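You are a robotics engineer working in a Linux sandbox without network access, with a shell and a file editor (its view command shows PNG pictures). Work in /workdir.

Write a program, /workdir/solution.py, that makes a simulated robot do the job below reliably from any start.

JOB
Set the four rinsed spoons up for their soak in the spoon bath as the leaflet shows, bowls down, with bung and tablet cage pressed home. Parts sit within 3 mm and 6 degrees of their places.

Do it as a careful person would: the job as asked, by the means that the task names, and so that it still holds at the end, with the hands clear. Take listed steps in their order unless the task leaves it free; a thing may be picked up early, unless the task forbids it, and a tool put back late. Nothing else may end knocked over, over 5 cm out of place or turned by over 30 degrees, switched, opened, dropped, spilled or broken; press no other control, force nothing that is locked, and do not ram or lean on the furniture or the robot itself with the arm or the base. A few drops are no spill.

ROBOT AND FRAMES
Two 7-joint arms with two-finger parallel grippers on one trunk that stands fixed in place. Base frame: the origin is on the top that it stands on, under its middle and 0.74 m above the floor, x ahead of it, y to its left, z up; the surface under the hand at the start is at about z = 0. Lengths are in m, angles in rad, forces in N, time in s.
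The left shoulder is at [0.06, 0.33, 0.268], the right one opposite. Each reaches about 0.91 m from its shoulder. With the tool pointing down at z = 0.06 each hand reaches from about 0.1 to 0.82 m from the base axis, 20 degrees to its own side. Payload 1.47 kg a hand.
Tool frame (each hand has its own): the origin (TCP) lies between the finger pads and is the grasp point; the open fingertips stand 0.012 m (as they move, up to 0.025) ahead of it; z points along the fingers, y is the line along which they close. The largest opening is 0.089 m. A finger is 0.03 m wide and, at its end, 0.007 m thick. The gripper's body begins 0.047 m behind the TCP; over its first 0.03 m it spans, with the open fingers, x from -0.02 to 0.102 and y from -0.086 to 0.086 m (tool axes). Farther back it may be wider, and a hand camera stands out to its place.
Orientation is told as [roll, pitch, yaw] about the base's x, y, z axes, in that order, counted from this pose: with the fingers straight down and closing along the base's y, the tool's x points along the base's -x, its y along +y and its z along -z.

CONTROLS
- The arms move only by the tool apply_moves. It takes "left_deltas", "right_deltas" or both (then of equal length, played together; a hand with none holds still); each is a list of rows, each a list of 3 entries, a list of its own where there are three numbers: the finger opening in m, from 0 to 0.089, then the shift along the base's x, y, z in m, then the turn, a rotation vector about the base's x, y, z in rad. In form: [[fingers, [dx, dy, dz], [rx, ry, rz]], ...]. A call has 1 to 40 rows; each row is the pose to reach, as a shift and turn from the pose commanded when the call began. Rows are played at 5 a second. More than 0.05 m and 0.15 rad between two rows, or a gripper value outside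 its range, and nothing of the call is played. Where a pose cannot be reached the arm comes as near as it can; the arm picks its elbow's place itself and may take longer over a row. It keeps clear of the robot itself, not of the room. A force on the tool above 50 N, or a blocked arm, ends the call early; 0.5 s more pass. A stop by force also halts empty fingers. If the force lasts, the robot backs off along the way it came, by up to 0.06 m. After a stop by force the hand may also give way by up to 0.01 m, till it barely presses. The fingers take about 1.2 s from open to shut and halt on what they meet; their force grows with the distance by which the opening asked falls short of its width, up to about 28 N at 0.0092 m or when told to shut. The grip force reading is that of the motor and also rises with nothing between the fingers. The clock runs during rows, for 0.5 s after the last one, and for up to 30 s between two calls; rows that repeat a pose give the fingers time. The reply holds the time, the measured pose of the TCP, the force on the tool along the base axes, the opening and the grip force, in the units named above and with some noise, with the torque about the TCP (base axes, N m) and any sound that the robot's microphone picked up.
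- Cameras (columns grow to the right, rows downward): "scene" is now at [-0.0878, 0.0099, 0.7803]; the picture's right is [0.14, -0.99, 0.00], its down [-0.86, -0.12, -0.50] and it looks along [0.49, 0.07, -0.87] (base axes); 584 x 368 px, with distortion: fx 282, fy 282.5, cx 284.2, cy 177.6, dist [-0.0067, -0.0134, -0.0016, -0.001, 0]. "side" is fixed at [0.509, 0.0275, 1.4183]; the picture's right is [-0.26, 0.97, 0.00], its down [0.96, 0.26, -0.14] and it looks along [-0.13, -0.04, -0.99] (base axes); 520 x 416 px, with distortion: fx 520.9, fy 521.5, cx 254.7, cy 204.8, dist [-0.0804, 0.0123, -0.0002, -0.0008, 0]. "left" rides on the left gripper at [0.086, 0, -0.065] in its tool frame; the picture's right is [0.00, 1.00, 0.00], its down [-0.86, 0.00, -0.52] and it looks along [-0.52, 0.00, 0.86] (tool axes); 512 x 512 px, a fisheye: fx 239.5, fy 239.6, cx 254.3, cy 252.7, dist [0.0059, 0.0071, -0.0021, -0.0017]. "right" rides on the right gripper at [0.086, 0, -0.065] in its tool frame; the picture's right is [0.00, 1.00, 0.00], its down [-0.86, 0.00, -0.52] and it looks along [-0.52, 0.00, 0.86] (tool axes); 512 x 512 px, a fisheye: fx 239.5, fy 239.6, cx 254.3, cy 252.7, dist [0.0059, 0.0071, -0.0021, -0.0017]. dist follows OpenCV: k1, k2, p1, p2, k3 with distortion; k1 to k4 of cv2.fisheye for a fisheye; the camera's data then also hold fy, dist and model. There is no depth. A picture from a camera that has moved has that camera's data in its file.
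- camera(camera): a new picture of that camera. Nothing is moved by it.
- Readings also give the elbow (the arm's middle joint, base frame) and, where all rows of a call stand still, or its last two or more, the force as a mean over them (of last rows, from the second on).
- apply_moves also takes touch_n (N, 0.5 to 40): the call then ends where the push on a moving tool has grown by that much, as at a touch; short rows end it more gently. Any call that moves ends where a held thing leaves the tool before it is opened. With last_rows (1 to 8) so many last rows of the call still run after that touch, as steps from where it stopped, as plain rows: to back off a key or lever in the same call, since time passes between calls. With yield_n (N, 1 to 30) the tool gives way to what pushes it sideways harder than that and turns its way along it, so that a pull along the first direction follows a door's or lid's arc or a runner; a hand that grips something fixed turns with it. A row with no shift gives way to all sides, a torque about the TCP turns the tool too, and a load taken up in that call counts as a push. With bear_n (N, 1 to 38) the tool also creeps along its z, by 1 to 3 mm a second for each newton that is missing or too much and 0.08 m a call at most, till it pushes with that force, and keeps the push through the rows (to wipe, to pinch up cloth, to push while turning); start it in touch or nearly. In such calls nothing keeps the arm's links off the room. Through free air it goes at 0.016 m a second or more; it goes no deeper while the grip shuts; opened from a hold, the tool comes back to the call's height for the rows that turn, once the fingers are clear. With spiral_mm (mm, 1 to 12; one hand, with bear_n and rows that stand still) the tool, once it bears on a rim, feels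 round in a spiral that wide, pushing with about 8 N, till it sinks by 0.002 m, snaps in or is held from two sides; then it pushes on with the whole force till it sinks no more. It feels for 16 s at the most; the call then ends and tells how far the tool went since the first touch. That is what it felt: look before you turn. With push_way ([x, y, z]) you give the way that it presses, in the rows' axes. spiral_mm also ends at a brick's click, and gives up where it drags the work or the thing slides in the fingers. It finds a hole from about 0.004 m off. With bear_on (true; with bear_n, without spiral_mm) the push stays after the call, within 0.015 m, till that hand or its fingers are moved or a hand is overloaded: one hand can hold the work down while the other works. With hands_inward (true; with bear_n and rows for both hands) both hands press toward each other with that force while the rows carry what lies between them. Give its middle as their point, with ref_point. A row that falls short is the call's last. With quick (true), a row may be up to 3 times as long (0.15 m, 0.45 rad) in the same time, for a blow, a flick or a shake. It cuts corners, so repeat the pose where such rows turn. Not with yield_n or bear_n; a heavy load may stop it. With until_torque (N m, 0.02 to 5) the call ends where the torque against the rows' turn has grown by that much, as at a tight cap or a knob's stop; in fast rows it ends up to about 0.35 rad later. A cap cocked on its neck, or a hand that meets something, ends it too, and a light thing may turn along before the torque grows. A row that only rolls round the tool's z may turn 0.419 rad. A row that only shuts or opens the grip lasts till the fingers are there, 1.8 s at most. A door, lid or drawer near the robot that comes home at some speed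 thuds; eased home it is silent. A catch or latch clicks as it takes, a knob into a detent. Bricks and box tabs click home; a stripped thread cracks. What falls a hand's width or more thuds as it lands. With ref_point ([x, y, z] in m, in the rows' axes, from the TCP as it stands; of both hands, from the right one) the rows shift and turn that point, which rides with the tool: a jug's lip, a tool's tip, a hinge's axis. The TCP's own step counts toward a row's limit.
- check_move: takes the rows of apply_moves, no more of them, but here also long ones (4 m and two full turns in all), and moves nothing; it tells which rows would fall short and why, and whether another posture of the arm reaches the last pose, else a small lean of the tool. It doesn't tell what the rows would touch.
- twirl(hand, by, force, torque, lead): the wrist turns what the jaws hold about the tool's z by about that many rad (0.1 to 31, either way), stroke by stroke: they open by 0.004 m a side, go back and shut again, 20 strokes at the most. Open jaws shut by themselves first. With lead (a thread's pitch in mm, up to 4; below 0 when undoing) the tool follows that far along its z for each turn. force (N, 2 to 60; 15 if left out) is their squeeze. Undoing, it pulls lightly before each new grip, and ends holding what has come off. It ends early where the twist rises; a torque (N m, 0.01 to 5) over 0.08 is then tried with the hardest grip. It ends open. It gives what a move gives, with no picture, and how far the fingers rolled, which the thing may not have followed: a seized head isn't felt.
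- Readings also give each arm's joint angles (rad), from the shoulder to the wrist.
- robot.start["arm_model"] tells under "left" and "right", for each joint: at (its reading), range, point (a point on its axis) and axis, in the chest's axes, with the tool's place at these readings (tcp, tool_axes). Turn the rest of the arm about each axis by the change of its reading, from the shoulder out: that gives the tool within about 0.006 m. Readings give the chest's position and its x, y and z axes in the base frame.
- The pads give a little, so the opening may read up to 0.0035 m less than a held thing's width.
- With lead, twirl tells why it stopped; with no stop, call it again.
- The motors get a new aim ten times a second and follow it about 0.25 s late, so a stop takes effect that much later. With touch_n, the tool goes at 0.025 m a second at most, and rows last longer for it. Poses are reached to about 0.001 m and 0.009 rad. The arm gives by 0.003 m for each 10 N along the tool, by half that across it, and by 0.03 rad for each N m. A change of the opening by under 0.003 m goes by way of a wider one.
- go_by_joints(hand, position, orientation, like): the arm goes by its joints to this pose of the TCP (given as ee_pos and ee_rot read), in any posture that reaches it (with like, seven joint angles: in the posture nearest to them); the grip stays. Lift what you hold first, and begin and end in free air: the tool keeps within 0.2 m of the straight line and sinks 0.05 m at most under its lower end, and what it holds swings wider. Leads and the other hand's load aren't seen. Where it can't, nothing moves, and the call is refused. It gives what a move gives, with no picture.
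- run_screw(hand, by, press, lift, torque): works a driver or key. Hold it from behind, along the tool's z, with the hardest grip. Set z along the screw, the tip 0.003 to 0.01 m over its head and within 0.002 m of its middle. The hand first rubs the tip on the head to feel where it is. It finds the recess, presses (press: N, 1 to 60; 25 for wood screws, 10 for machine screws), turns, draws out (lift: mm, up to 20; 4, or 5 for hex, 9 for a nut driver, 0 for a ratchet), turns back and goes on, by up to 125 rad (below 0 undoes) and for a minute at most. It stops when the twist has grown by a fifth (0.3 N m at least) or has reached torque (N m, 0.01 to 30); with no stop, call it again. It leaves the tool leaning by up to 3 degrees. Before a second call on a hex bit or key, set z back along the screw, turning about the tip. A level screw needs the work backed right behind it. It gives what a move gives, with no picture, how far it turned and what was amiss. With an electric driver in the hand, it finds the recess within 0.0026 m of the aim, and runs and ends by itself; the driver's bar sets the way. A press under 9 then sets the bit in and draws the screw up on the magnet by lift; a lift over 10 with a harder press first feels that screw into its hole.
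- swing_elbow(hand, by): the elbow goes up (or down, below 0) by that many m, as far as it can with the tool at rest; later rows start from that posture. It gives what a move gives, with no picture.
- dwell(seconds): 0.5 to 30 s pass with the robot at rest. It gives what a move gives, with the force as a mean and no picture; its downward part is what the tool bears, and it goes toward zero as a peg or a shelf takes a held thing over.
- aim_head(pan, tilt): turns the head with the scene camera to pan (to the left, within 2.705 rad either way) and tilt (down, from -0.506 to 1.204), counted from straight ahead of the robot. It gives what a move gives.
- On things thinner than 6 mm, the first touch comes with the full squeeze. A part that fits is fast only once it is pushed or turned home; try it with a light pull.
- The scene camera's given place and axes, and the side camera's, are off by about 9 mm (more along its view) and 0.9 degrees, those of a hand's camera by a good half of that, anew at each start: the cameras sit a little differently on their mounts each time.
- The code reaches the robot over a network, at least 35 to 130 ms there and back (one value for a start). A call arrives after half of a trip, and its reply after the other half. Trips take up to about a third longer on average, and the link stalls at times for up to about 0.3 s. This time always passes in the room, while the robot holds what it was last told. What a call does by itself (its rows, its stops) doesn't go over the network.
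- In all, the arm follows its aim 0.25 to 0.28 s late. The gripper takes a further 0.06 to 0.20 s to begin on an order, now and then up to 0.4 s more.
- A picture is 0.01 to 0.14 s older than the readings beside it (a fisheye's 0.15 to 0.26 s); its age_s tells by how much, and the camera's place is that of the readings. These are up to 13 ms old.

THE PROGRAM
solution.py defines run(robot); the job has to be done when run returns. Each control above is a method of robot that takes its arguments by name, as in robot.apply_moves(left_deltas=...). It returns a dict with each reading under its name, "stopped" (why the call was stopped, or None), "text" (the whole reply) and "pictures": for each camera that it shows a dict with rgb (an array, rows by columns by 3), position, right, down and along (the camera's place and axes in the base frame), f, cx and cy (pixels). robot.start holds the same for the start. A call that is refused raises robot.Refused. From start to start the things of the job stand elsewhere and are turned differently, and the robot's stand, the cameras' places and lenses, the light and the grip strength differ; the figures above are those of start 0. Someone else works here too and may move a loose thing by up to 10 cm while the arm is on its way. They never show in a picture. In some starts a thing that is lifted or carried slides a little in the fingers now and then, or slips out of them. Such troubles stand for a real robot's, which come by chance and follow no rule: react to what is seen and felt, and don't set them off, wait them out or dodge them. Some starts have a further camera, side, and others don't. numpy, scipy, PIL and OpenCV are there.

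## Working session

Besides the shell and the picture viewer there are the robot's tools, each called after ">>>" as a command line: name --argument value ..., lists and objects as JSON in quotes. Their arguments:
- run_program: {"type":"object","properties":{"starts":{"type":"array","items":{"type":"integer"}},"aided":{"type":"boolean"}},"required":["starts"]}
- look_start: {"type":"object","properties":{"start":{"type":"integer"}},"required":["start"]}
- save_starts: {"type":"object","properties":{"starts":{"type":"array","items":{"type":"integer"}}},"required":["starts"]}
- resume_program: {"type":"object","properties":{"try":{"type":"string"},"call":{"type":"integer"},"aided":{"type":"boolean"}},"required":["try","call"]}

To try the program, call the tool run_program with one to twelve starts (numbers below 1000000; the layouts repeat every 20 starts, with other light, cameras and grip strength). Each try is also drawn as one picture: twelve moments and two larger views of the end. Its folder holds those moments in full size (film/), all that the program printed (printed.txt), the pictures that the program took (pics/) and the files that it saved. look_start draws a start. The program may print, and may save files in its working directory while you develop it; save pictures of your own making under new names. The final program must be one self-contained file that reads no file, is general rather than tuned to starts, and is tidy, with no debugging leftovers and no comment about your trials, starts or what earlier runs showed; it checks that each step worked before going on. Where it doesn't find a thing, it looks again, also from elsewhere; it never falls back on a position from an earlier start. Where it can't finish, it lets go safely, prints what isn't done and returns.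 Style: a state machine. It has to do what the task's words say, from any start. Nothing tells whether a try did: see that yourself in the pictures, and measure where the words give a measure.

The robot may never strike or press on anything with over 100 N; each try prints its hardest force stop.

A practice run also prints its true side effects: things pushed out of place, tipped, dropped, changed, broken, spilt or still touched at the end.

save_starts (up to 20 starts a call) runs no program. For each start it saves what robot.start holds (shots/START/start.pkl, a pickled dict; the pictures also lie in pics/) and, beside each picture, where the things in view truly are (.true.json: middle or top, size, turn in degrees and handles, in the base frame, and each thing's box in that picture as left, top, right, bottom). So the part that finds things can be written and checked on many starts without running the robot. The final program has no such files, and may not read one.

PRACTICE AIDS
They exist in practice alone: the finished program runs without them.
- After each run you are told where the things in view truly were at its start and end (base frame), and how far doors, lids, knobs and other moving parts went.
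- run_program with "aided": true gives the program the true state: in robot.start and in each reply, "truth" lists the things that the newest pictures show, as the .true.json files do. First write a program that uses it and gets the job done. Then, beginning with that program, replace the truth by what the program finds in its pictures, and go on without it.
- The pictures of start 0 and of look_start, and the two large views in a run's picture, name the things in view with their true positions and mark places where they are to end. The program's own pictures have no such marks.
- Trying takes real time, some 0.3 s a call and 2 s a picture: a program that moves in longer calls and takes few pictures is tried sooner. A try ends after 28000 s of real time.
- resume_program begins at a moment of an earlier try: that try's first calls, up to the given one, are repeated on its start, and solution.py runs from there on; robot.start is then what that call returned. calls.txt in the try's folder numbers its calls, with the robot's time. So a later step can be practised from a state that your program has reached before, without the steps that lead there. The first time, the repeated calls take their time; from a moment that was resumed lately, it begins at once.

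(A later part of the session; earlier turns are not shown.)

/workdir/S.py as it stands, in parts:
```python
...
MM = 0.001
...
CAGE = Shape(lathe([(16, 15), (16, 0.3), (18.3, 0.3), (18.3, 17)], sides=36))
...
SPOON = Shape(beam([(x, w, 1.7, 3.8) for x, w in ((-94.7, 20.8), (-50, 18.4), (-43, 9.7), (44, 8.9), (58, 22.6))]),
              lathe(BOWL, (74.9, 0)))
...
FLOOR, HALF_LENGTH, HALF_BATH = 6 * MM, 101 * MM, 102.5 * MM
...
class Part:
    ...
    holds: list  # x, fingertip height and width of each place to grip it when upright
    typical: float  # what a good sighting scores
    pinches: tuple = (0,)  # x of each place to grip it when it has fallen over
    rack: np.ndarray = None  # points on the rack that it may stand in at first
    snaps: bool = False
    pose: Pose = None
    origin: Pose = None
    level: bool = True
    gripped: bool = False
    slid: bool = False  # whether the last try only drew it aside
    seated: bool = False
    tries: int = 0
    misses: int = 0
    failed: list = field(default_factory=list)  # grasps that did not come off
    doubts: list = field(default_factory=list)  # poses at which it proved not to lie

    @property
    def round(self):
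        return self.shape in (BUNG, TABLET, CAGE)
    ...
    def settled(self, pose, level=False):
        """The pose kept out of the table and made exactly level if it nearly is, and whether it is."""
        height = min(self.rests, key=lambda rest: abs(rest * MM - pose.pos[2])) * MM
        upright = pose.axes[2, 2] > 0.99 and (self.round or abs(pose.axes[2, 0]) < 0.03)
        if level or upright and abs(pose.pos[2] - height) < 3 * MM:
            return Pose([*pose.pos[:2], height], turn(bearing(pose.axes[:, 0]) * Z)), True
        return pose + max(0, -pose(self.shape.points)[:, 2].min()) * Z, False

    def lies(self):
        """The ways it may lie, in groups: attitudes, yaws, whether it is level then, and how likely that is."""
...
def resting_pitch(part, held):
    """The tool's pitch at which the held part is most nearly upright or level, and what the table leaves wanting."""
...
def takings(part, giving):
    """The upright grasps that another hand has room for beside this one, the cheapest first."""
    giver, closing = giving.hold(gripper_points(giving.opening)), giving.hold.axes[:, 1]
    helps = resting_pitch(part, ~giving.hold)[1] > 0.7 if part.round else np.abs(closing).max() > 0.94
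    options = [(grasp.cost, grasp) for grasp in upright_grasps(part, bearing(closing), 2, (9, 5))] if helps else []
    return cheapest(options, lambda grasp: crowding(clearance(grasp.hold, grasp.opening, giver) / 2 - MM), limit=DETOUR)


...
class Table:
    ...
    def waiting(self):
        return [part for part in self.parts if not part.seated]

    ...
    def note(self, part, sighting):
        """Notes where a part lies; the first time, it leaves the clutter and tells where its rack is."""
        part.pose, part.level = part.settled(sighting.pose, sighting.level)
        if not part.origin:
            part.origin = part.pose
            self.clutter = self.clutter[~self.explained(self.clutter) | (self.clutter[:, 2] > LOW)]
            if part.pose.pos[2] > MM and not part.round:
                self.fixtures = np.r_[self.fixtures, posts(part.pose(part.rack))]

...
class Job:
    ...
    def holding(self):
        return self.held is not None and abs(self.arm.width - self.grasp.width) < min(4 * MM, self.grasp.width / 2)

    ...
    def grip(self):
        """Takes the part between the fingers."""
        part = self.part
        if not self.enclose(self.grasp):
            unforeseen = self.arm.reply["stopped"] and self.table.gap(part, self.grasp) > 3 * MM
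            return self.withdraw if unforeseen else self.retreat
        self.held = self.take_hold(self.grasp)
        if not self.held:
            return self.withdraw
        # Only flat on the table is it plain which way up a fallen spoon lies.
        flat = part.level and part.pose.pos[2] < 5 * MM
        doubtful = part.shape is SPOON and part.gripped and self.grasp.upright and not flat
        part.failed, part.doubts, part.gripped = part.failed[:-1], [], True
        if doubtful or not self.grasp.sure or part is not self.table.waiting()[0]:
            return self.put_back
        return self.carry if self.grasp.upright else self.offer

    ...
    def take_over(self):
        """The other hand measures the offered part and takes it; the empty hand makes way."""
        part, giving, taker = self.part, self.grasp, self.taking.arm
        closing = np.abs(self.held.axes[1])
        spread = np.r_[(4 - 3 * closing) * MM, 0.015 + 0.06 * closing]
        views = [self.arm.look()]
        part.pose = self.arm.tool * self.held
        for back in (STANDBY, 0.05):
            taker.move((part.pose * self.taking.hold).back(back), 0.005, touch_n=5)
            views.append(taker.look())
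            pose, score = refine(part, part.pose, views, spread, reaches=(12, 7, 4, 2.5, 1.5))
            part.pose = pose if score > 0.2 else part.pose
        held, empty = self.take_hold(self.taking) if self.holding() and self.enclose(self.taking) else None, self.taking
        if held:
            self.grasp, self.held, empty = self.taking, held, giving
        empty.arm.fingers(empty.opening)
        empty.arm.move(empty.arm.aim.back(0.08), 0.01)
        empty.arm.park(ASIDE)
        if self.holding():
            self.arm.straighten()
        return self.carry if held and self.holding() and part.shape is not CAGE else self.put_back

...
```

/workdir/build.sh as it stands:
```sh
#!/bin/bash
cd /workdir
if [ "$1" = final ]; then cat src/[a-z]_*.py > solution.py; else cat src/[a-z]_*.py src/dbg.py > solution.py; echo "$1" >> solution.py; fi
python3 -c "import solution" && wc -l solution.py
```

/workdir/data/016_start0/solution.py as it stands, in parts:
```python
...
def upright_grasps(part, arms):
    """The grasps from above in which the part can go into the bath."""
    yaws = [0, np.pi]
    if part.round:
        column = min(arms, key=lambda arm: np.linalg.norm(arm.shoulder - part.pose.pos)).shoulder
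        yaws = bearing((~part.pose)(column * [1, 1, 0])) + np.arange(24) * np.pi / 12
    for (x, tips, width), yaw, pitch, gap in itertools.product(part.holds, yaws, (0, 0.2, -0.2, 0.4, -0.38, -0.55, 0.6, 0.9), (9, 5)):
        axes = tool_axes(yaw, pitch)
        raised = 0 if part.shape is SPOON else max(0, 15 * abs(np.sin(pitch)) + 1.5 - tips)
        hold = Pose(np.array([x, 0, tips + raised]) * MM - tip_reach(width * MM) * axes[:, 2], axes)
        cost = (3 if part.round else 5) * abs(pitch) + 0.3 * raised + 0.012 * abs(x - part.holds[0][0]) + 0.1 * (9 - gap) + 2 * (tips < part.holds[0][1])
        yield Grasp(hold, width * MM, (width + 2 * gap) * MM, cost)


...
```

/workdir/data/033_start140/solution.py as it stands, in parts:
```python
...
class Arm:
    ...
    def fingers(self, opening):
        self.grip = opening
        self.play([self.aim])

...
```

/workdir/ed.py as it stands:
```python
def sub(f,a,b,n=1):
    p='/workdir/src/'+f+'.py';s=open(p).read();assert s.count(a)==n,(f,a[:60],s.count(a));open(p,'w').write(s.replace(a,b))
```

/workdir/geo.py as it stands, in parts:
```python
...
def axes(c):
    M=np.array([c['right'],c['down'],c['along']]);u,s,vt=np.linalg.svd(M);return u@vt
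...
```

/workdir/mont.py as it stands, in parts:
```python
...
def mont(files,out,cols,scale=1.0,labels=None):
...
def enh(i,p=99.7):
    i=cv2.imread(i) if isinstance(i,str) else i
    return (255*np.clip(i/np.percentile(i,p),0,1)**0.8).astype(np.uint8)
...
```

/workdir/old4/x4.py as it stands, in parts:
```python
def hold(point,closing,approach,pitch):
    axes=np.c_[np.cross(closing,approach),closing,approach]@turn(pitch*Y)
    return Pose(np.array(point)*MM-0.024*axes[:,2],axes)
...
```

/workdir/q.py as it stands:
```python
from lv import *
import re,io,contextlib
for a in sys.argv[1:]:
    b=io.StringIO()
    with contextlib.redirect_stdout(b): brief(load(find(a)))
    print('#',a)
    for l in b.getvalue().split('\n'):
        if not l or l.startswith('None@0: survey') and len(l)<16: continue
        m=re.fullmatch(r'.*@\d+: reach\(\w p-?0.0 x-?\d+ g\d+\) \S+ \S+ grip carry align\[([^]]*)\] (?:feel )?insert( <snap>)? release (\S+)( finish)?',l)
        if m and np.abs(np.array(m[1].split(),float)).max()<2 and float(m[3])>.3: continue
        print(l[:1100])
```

```bash
cd /workdir; python3 - <<'E'
from ed import sub
sub('e_parts','''    gripped: bool = False
''','''    gripped: bool = False
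    unclear: bool = False  # whether it has to lie flat to show which way its bowl faces or its slots run
''')
sub('g_table','''        part.pose, part.level = part.settled(sighting.pose, sighting.level)
''','''        part.pose, part.level = part.settled(sighting.pose, sighting.level)
        fallen = not part.level or part.gripped and part.pose.pos[2] > FLOOR + MM
        part.unclear = fallen and part.shape in (SPOON, CAGE)
''')
sub('h_job','''        # Only flat on the table is it plain which way up a fallen spoon lies.
        flat = part.level and part.pose.pos[2] < 5 * MM
        doubtful = part.shape is SPOON and part.gripped and self.grasp.upright and not flat
        part.failed, part.doubts, part.gripped = part.failed[:-1], [], True
        if doubtful or not self.grasp.sure or part is not self.table.waiting()[0]:
''','''        part.failed, part.doubts, part.gripped = part.failed[:-1], [], True
        if part.unclear and self.grasp.upright or not self.grasp.sure or part is not self.table.waiting()[0]:
''')
sub('h_job','''held and self.holding() and part.shape is not CAGE else''','''held and self.holding() and not part.unclear else''')
sub('f_plan','''    helps = resting_pitch(part, ~giving.hold)[1] > 0.7 if part.round else np.abs(closing).max() > 0.94
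''','''    if part.round:
        helps = resting_pitch(part, ~giving.hold)[1] > 0.7
    else:
        helps = np.abs(closing).max() > 0.94 and not (part.unclear and giving.hold.axes[2, 2] < -0.5)
''')
E
./build.sh; awk 'length>120' src/[a-h]_*.py; python3 t_names.py; for r in 032_start118 032_start119 032_start136; do python3 q.py $r | grep -i "spoon" | cut -c1-900; done
```

```text
1955 solution.py
unused pickle
red spoon@415: reach(r p0.0 x12 g6) 0.73 0.72 grip carry !447:stopped (right hand): the align dropped find q1.46/t2 q1.30/t1 inspect 0.65 0.55 0.11 reach(r p0.0 x12 g4) 0.53 0.45 grip put_back find q1.33/t167 q1.24/t174
second brown spoon@561: reach(l p-0.0 x12 g1) 0.34 0.33 grip retreat inspect 0.75 0.70 reach(r p-0.0 x6 g1) 0.36 0.33 grip put_back find q2.28/t0 q2.17/t0 reach(r p0.0 x12 g25) 0.72 0.70 grip carry align[ 0.9  0.8 -1.1] insert release 0.66
red spoon@683: reach(r PINCH p0.0 x78 g33) 0.63 0.65 grip offer take_over 0.45 0.51 carry align[ 0.4 -1.   0.3] insert release 0.78 inspect 0.76 0.70 0.69 0.80
first brown spoon@329: reach(r p0.0 x12 g6) 0.70 0.68 grip carry !360:stopped in row 9 (right h put_back dropped find q1.08/t15 q1.01/t18 inspect 0.66 reach(r p-0.2 x12 g2) 0.57 0.54 grip put_back find q2.20/t0 q2.08/t0 reach(r p0.0 x12 g21) 0.74 0.70 grip carry align[ 0.4 -0.4 -0.8] insert release 0.72
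red spoon@552: reach(r p0.0 x12 g6) 0.76 0.74 grip carry put_back dropped find q1.67/t179 q1.53/t179 inspect 0.73 0.72 0.69 reach(r PINCH p0.0 x75 g20) 0.69 0.70 grip offer take_over 0.49 0.52 carry align[ 0.6  0.5 -0. ] insert release 0.78 inspect 0.73 0.73 0.68 0.75
red spoon@439: reach(r p0.0 x12 g6) 0.76 0.73 grip carry !458:stopped in row 13 (right  put_back dropped find q1.75/t178 q1.62/t179 inspect 0.70 0.62 0.61 reach(l PINCH p-0.0 x-28 g4) 0.67 0.69 grip offer take_over 0.42 0.57 carry !559:stopped in row 7 (right h put_back dropped find q1.13/t13 q1.04/t167 inspect 0.72 0.64 0.64 reach(r PINCH p0.0 x-60 g27) 0.63 0.62 grip offer take_over 0.53 0.53 carry align[ 0.4  0.7 -0.2] insert release 0.76 inspect 0.71 0.63 0.63 0.72
```

```bash
cd /workdir; python3 - <<'E'
from mont import *
import glob
for run,k in (('143',1),('145',2)):
    d=f'data/033_start{run}/pics/'
    fs=[f for f in sorted(glob.glob(d+'*.png'),key=lambda f:int(f.split('/')[-1].split('_')[0])) if '/000_' not in f][32:]
    print(len(fs))
    fs=fs[::2] if len(fs)>70 else fs
    mont([enh(f)[:420] for f in fs],f'/tmp/m{k}.png',9,0.42,[f.split('/')[-1][:5] for f in fs])
E
```

```text
110
80
```

View /tmp/m1.png

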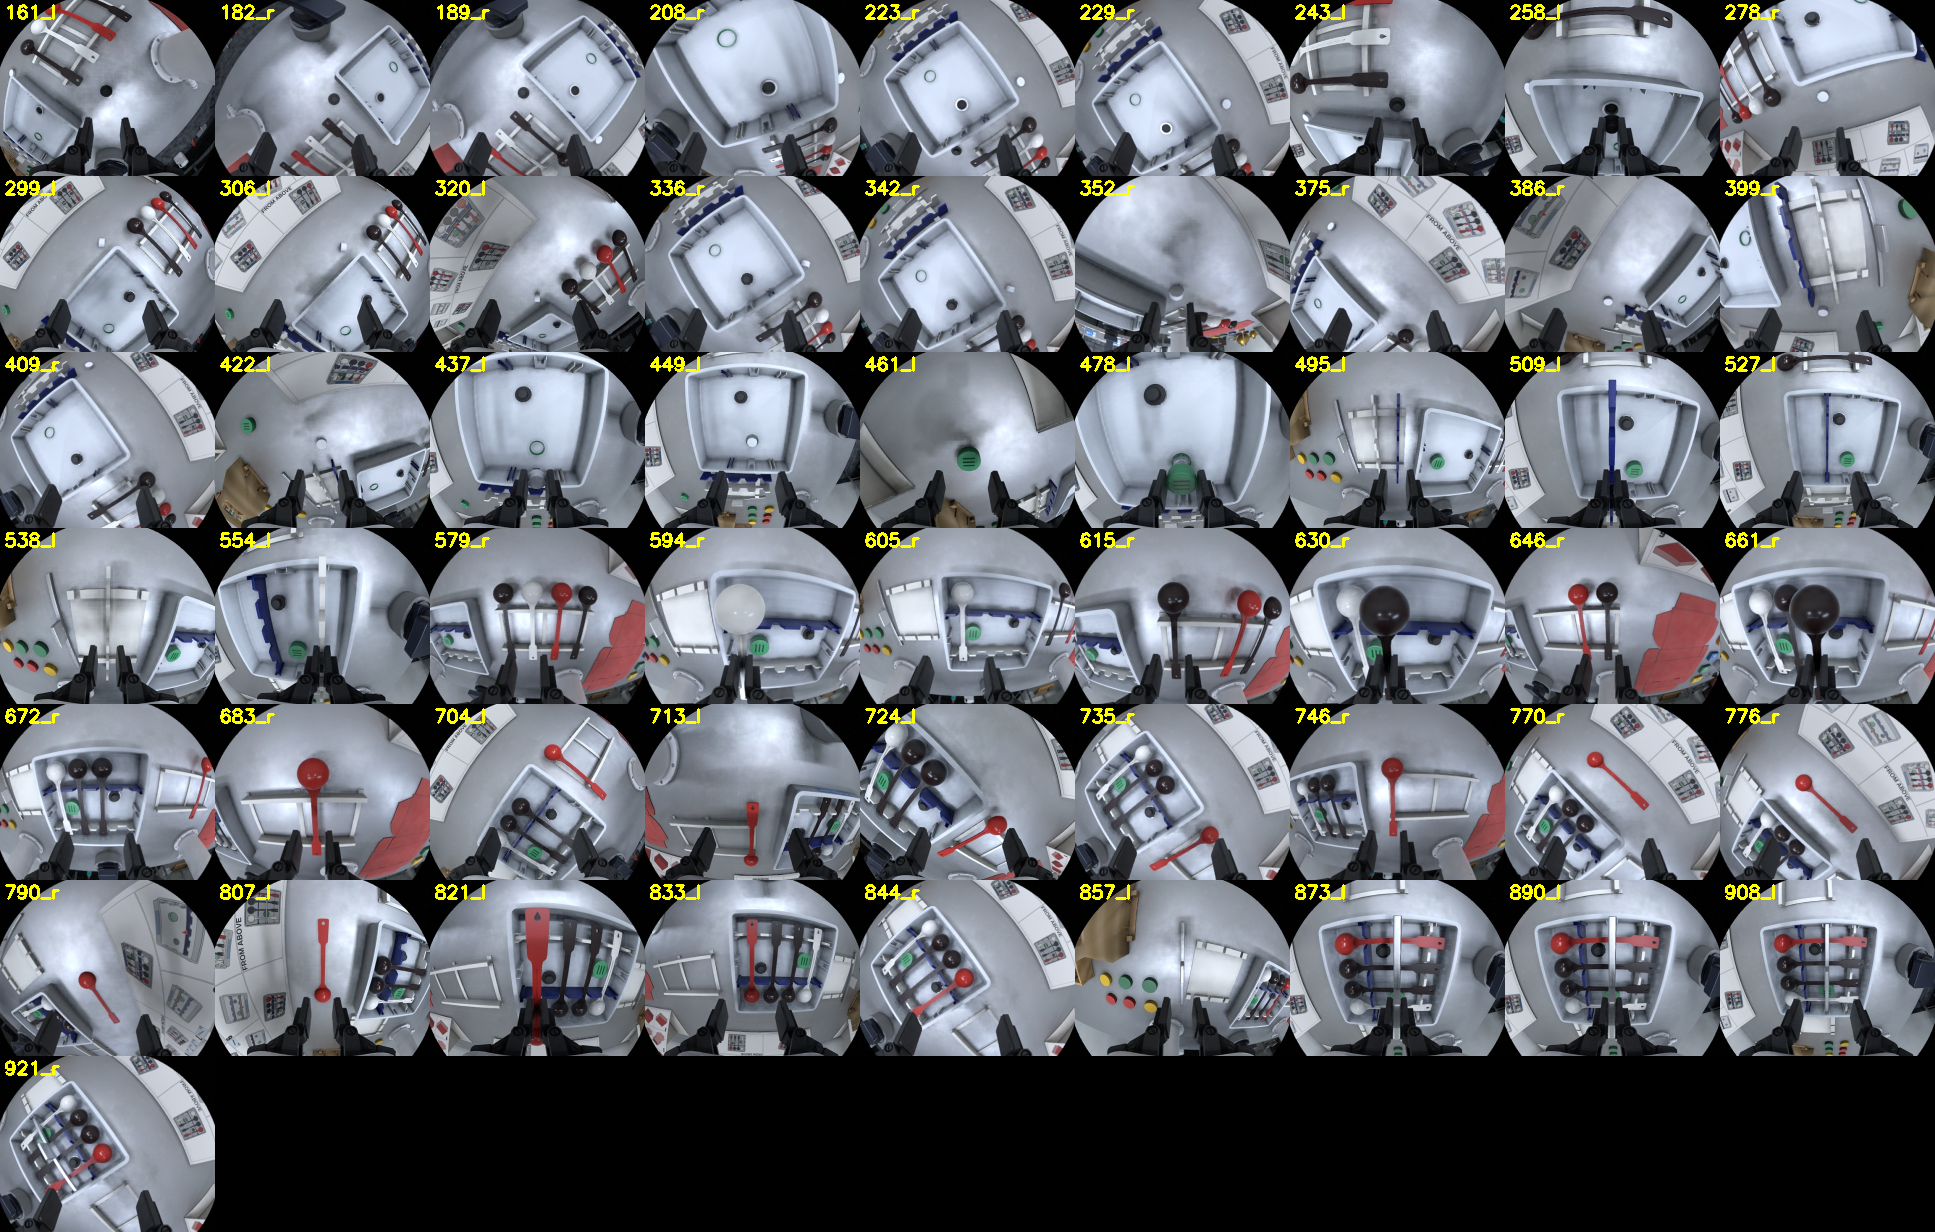

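View /tmp/m2.png

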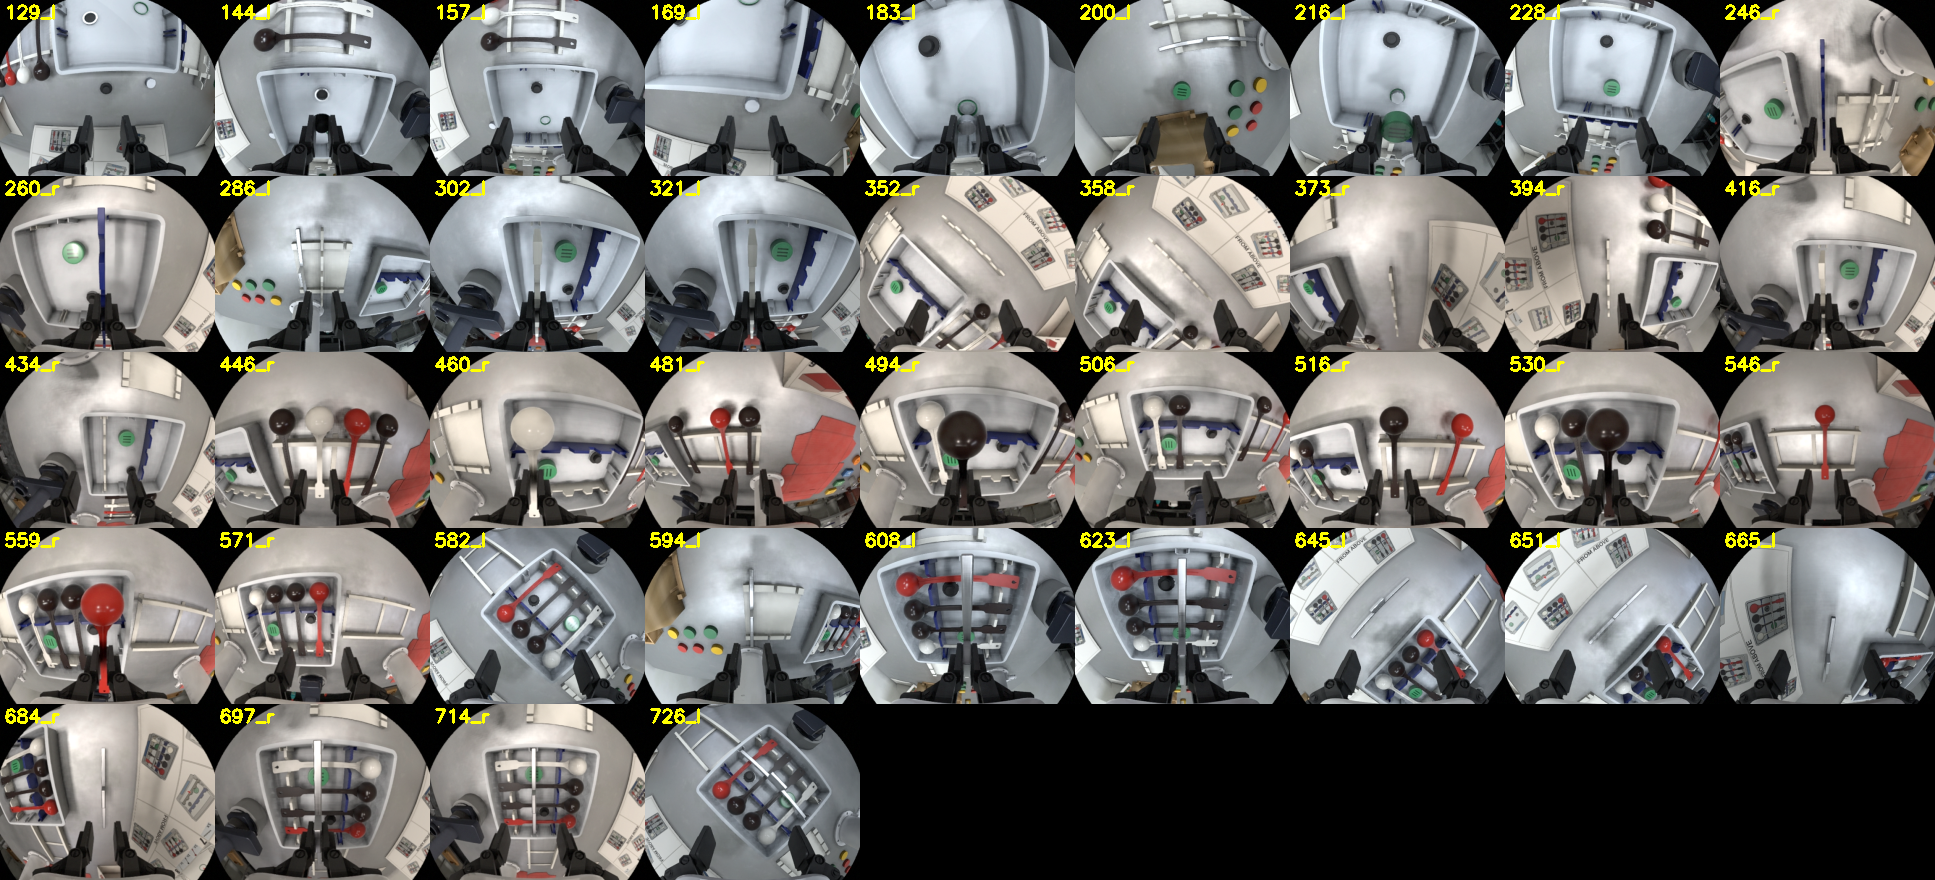

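```bash
cd /workdir; python3 - <<'E'
from ed import sub
sub('h_job','''        """The part has left the fingers: notes where, and looks for it."""
''','''        """The part has left the fingers: notes where, and looks for it."""
        print(f"The {self.part.name} slipped out of the fingers.")
''')
E
./build.sh final; awk 'length>120' solution.py; python3 t_names.py; timeout 500 python3 t_refind.py 032_start136 032_start119 | cut -c1-200
```

```text
1872 solution.py
032_start136 bung 118 carry old 1.36* 1.44* new 1.36* 1.44*
032_start136 red spoon 458 offer old 1.75* 1.62* new 1.75* 1.62*
032_start136 red spoon 559 offer old 1.13x 1.04* new 1.13x 1.04*
032_start119 first brown spoon 360 put_back old 1.08* 1.01* new 1.08* 1.01*
032_start119 first brown spoon 429 carry old 2.20* 2.08* new 2.20* 2.08*
032_start119 red spoon 575 offer old 1.67* 1.53* new 1.67* 1.53*
```

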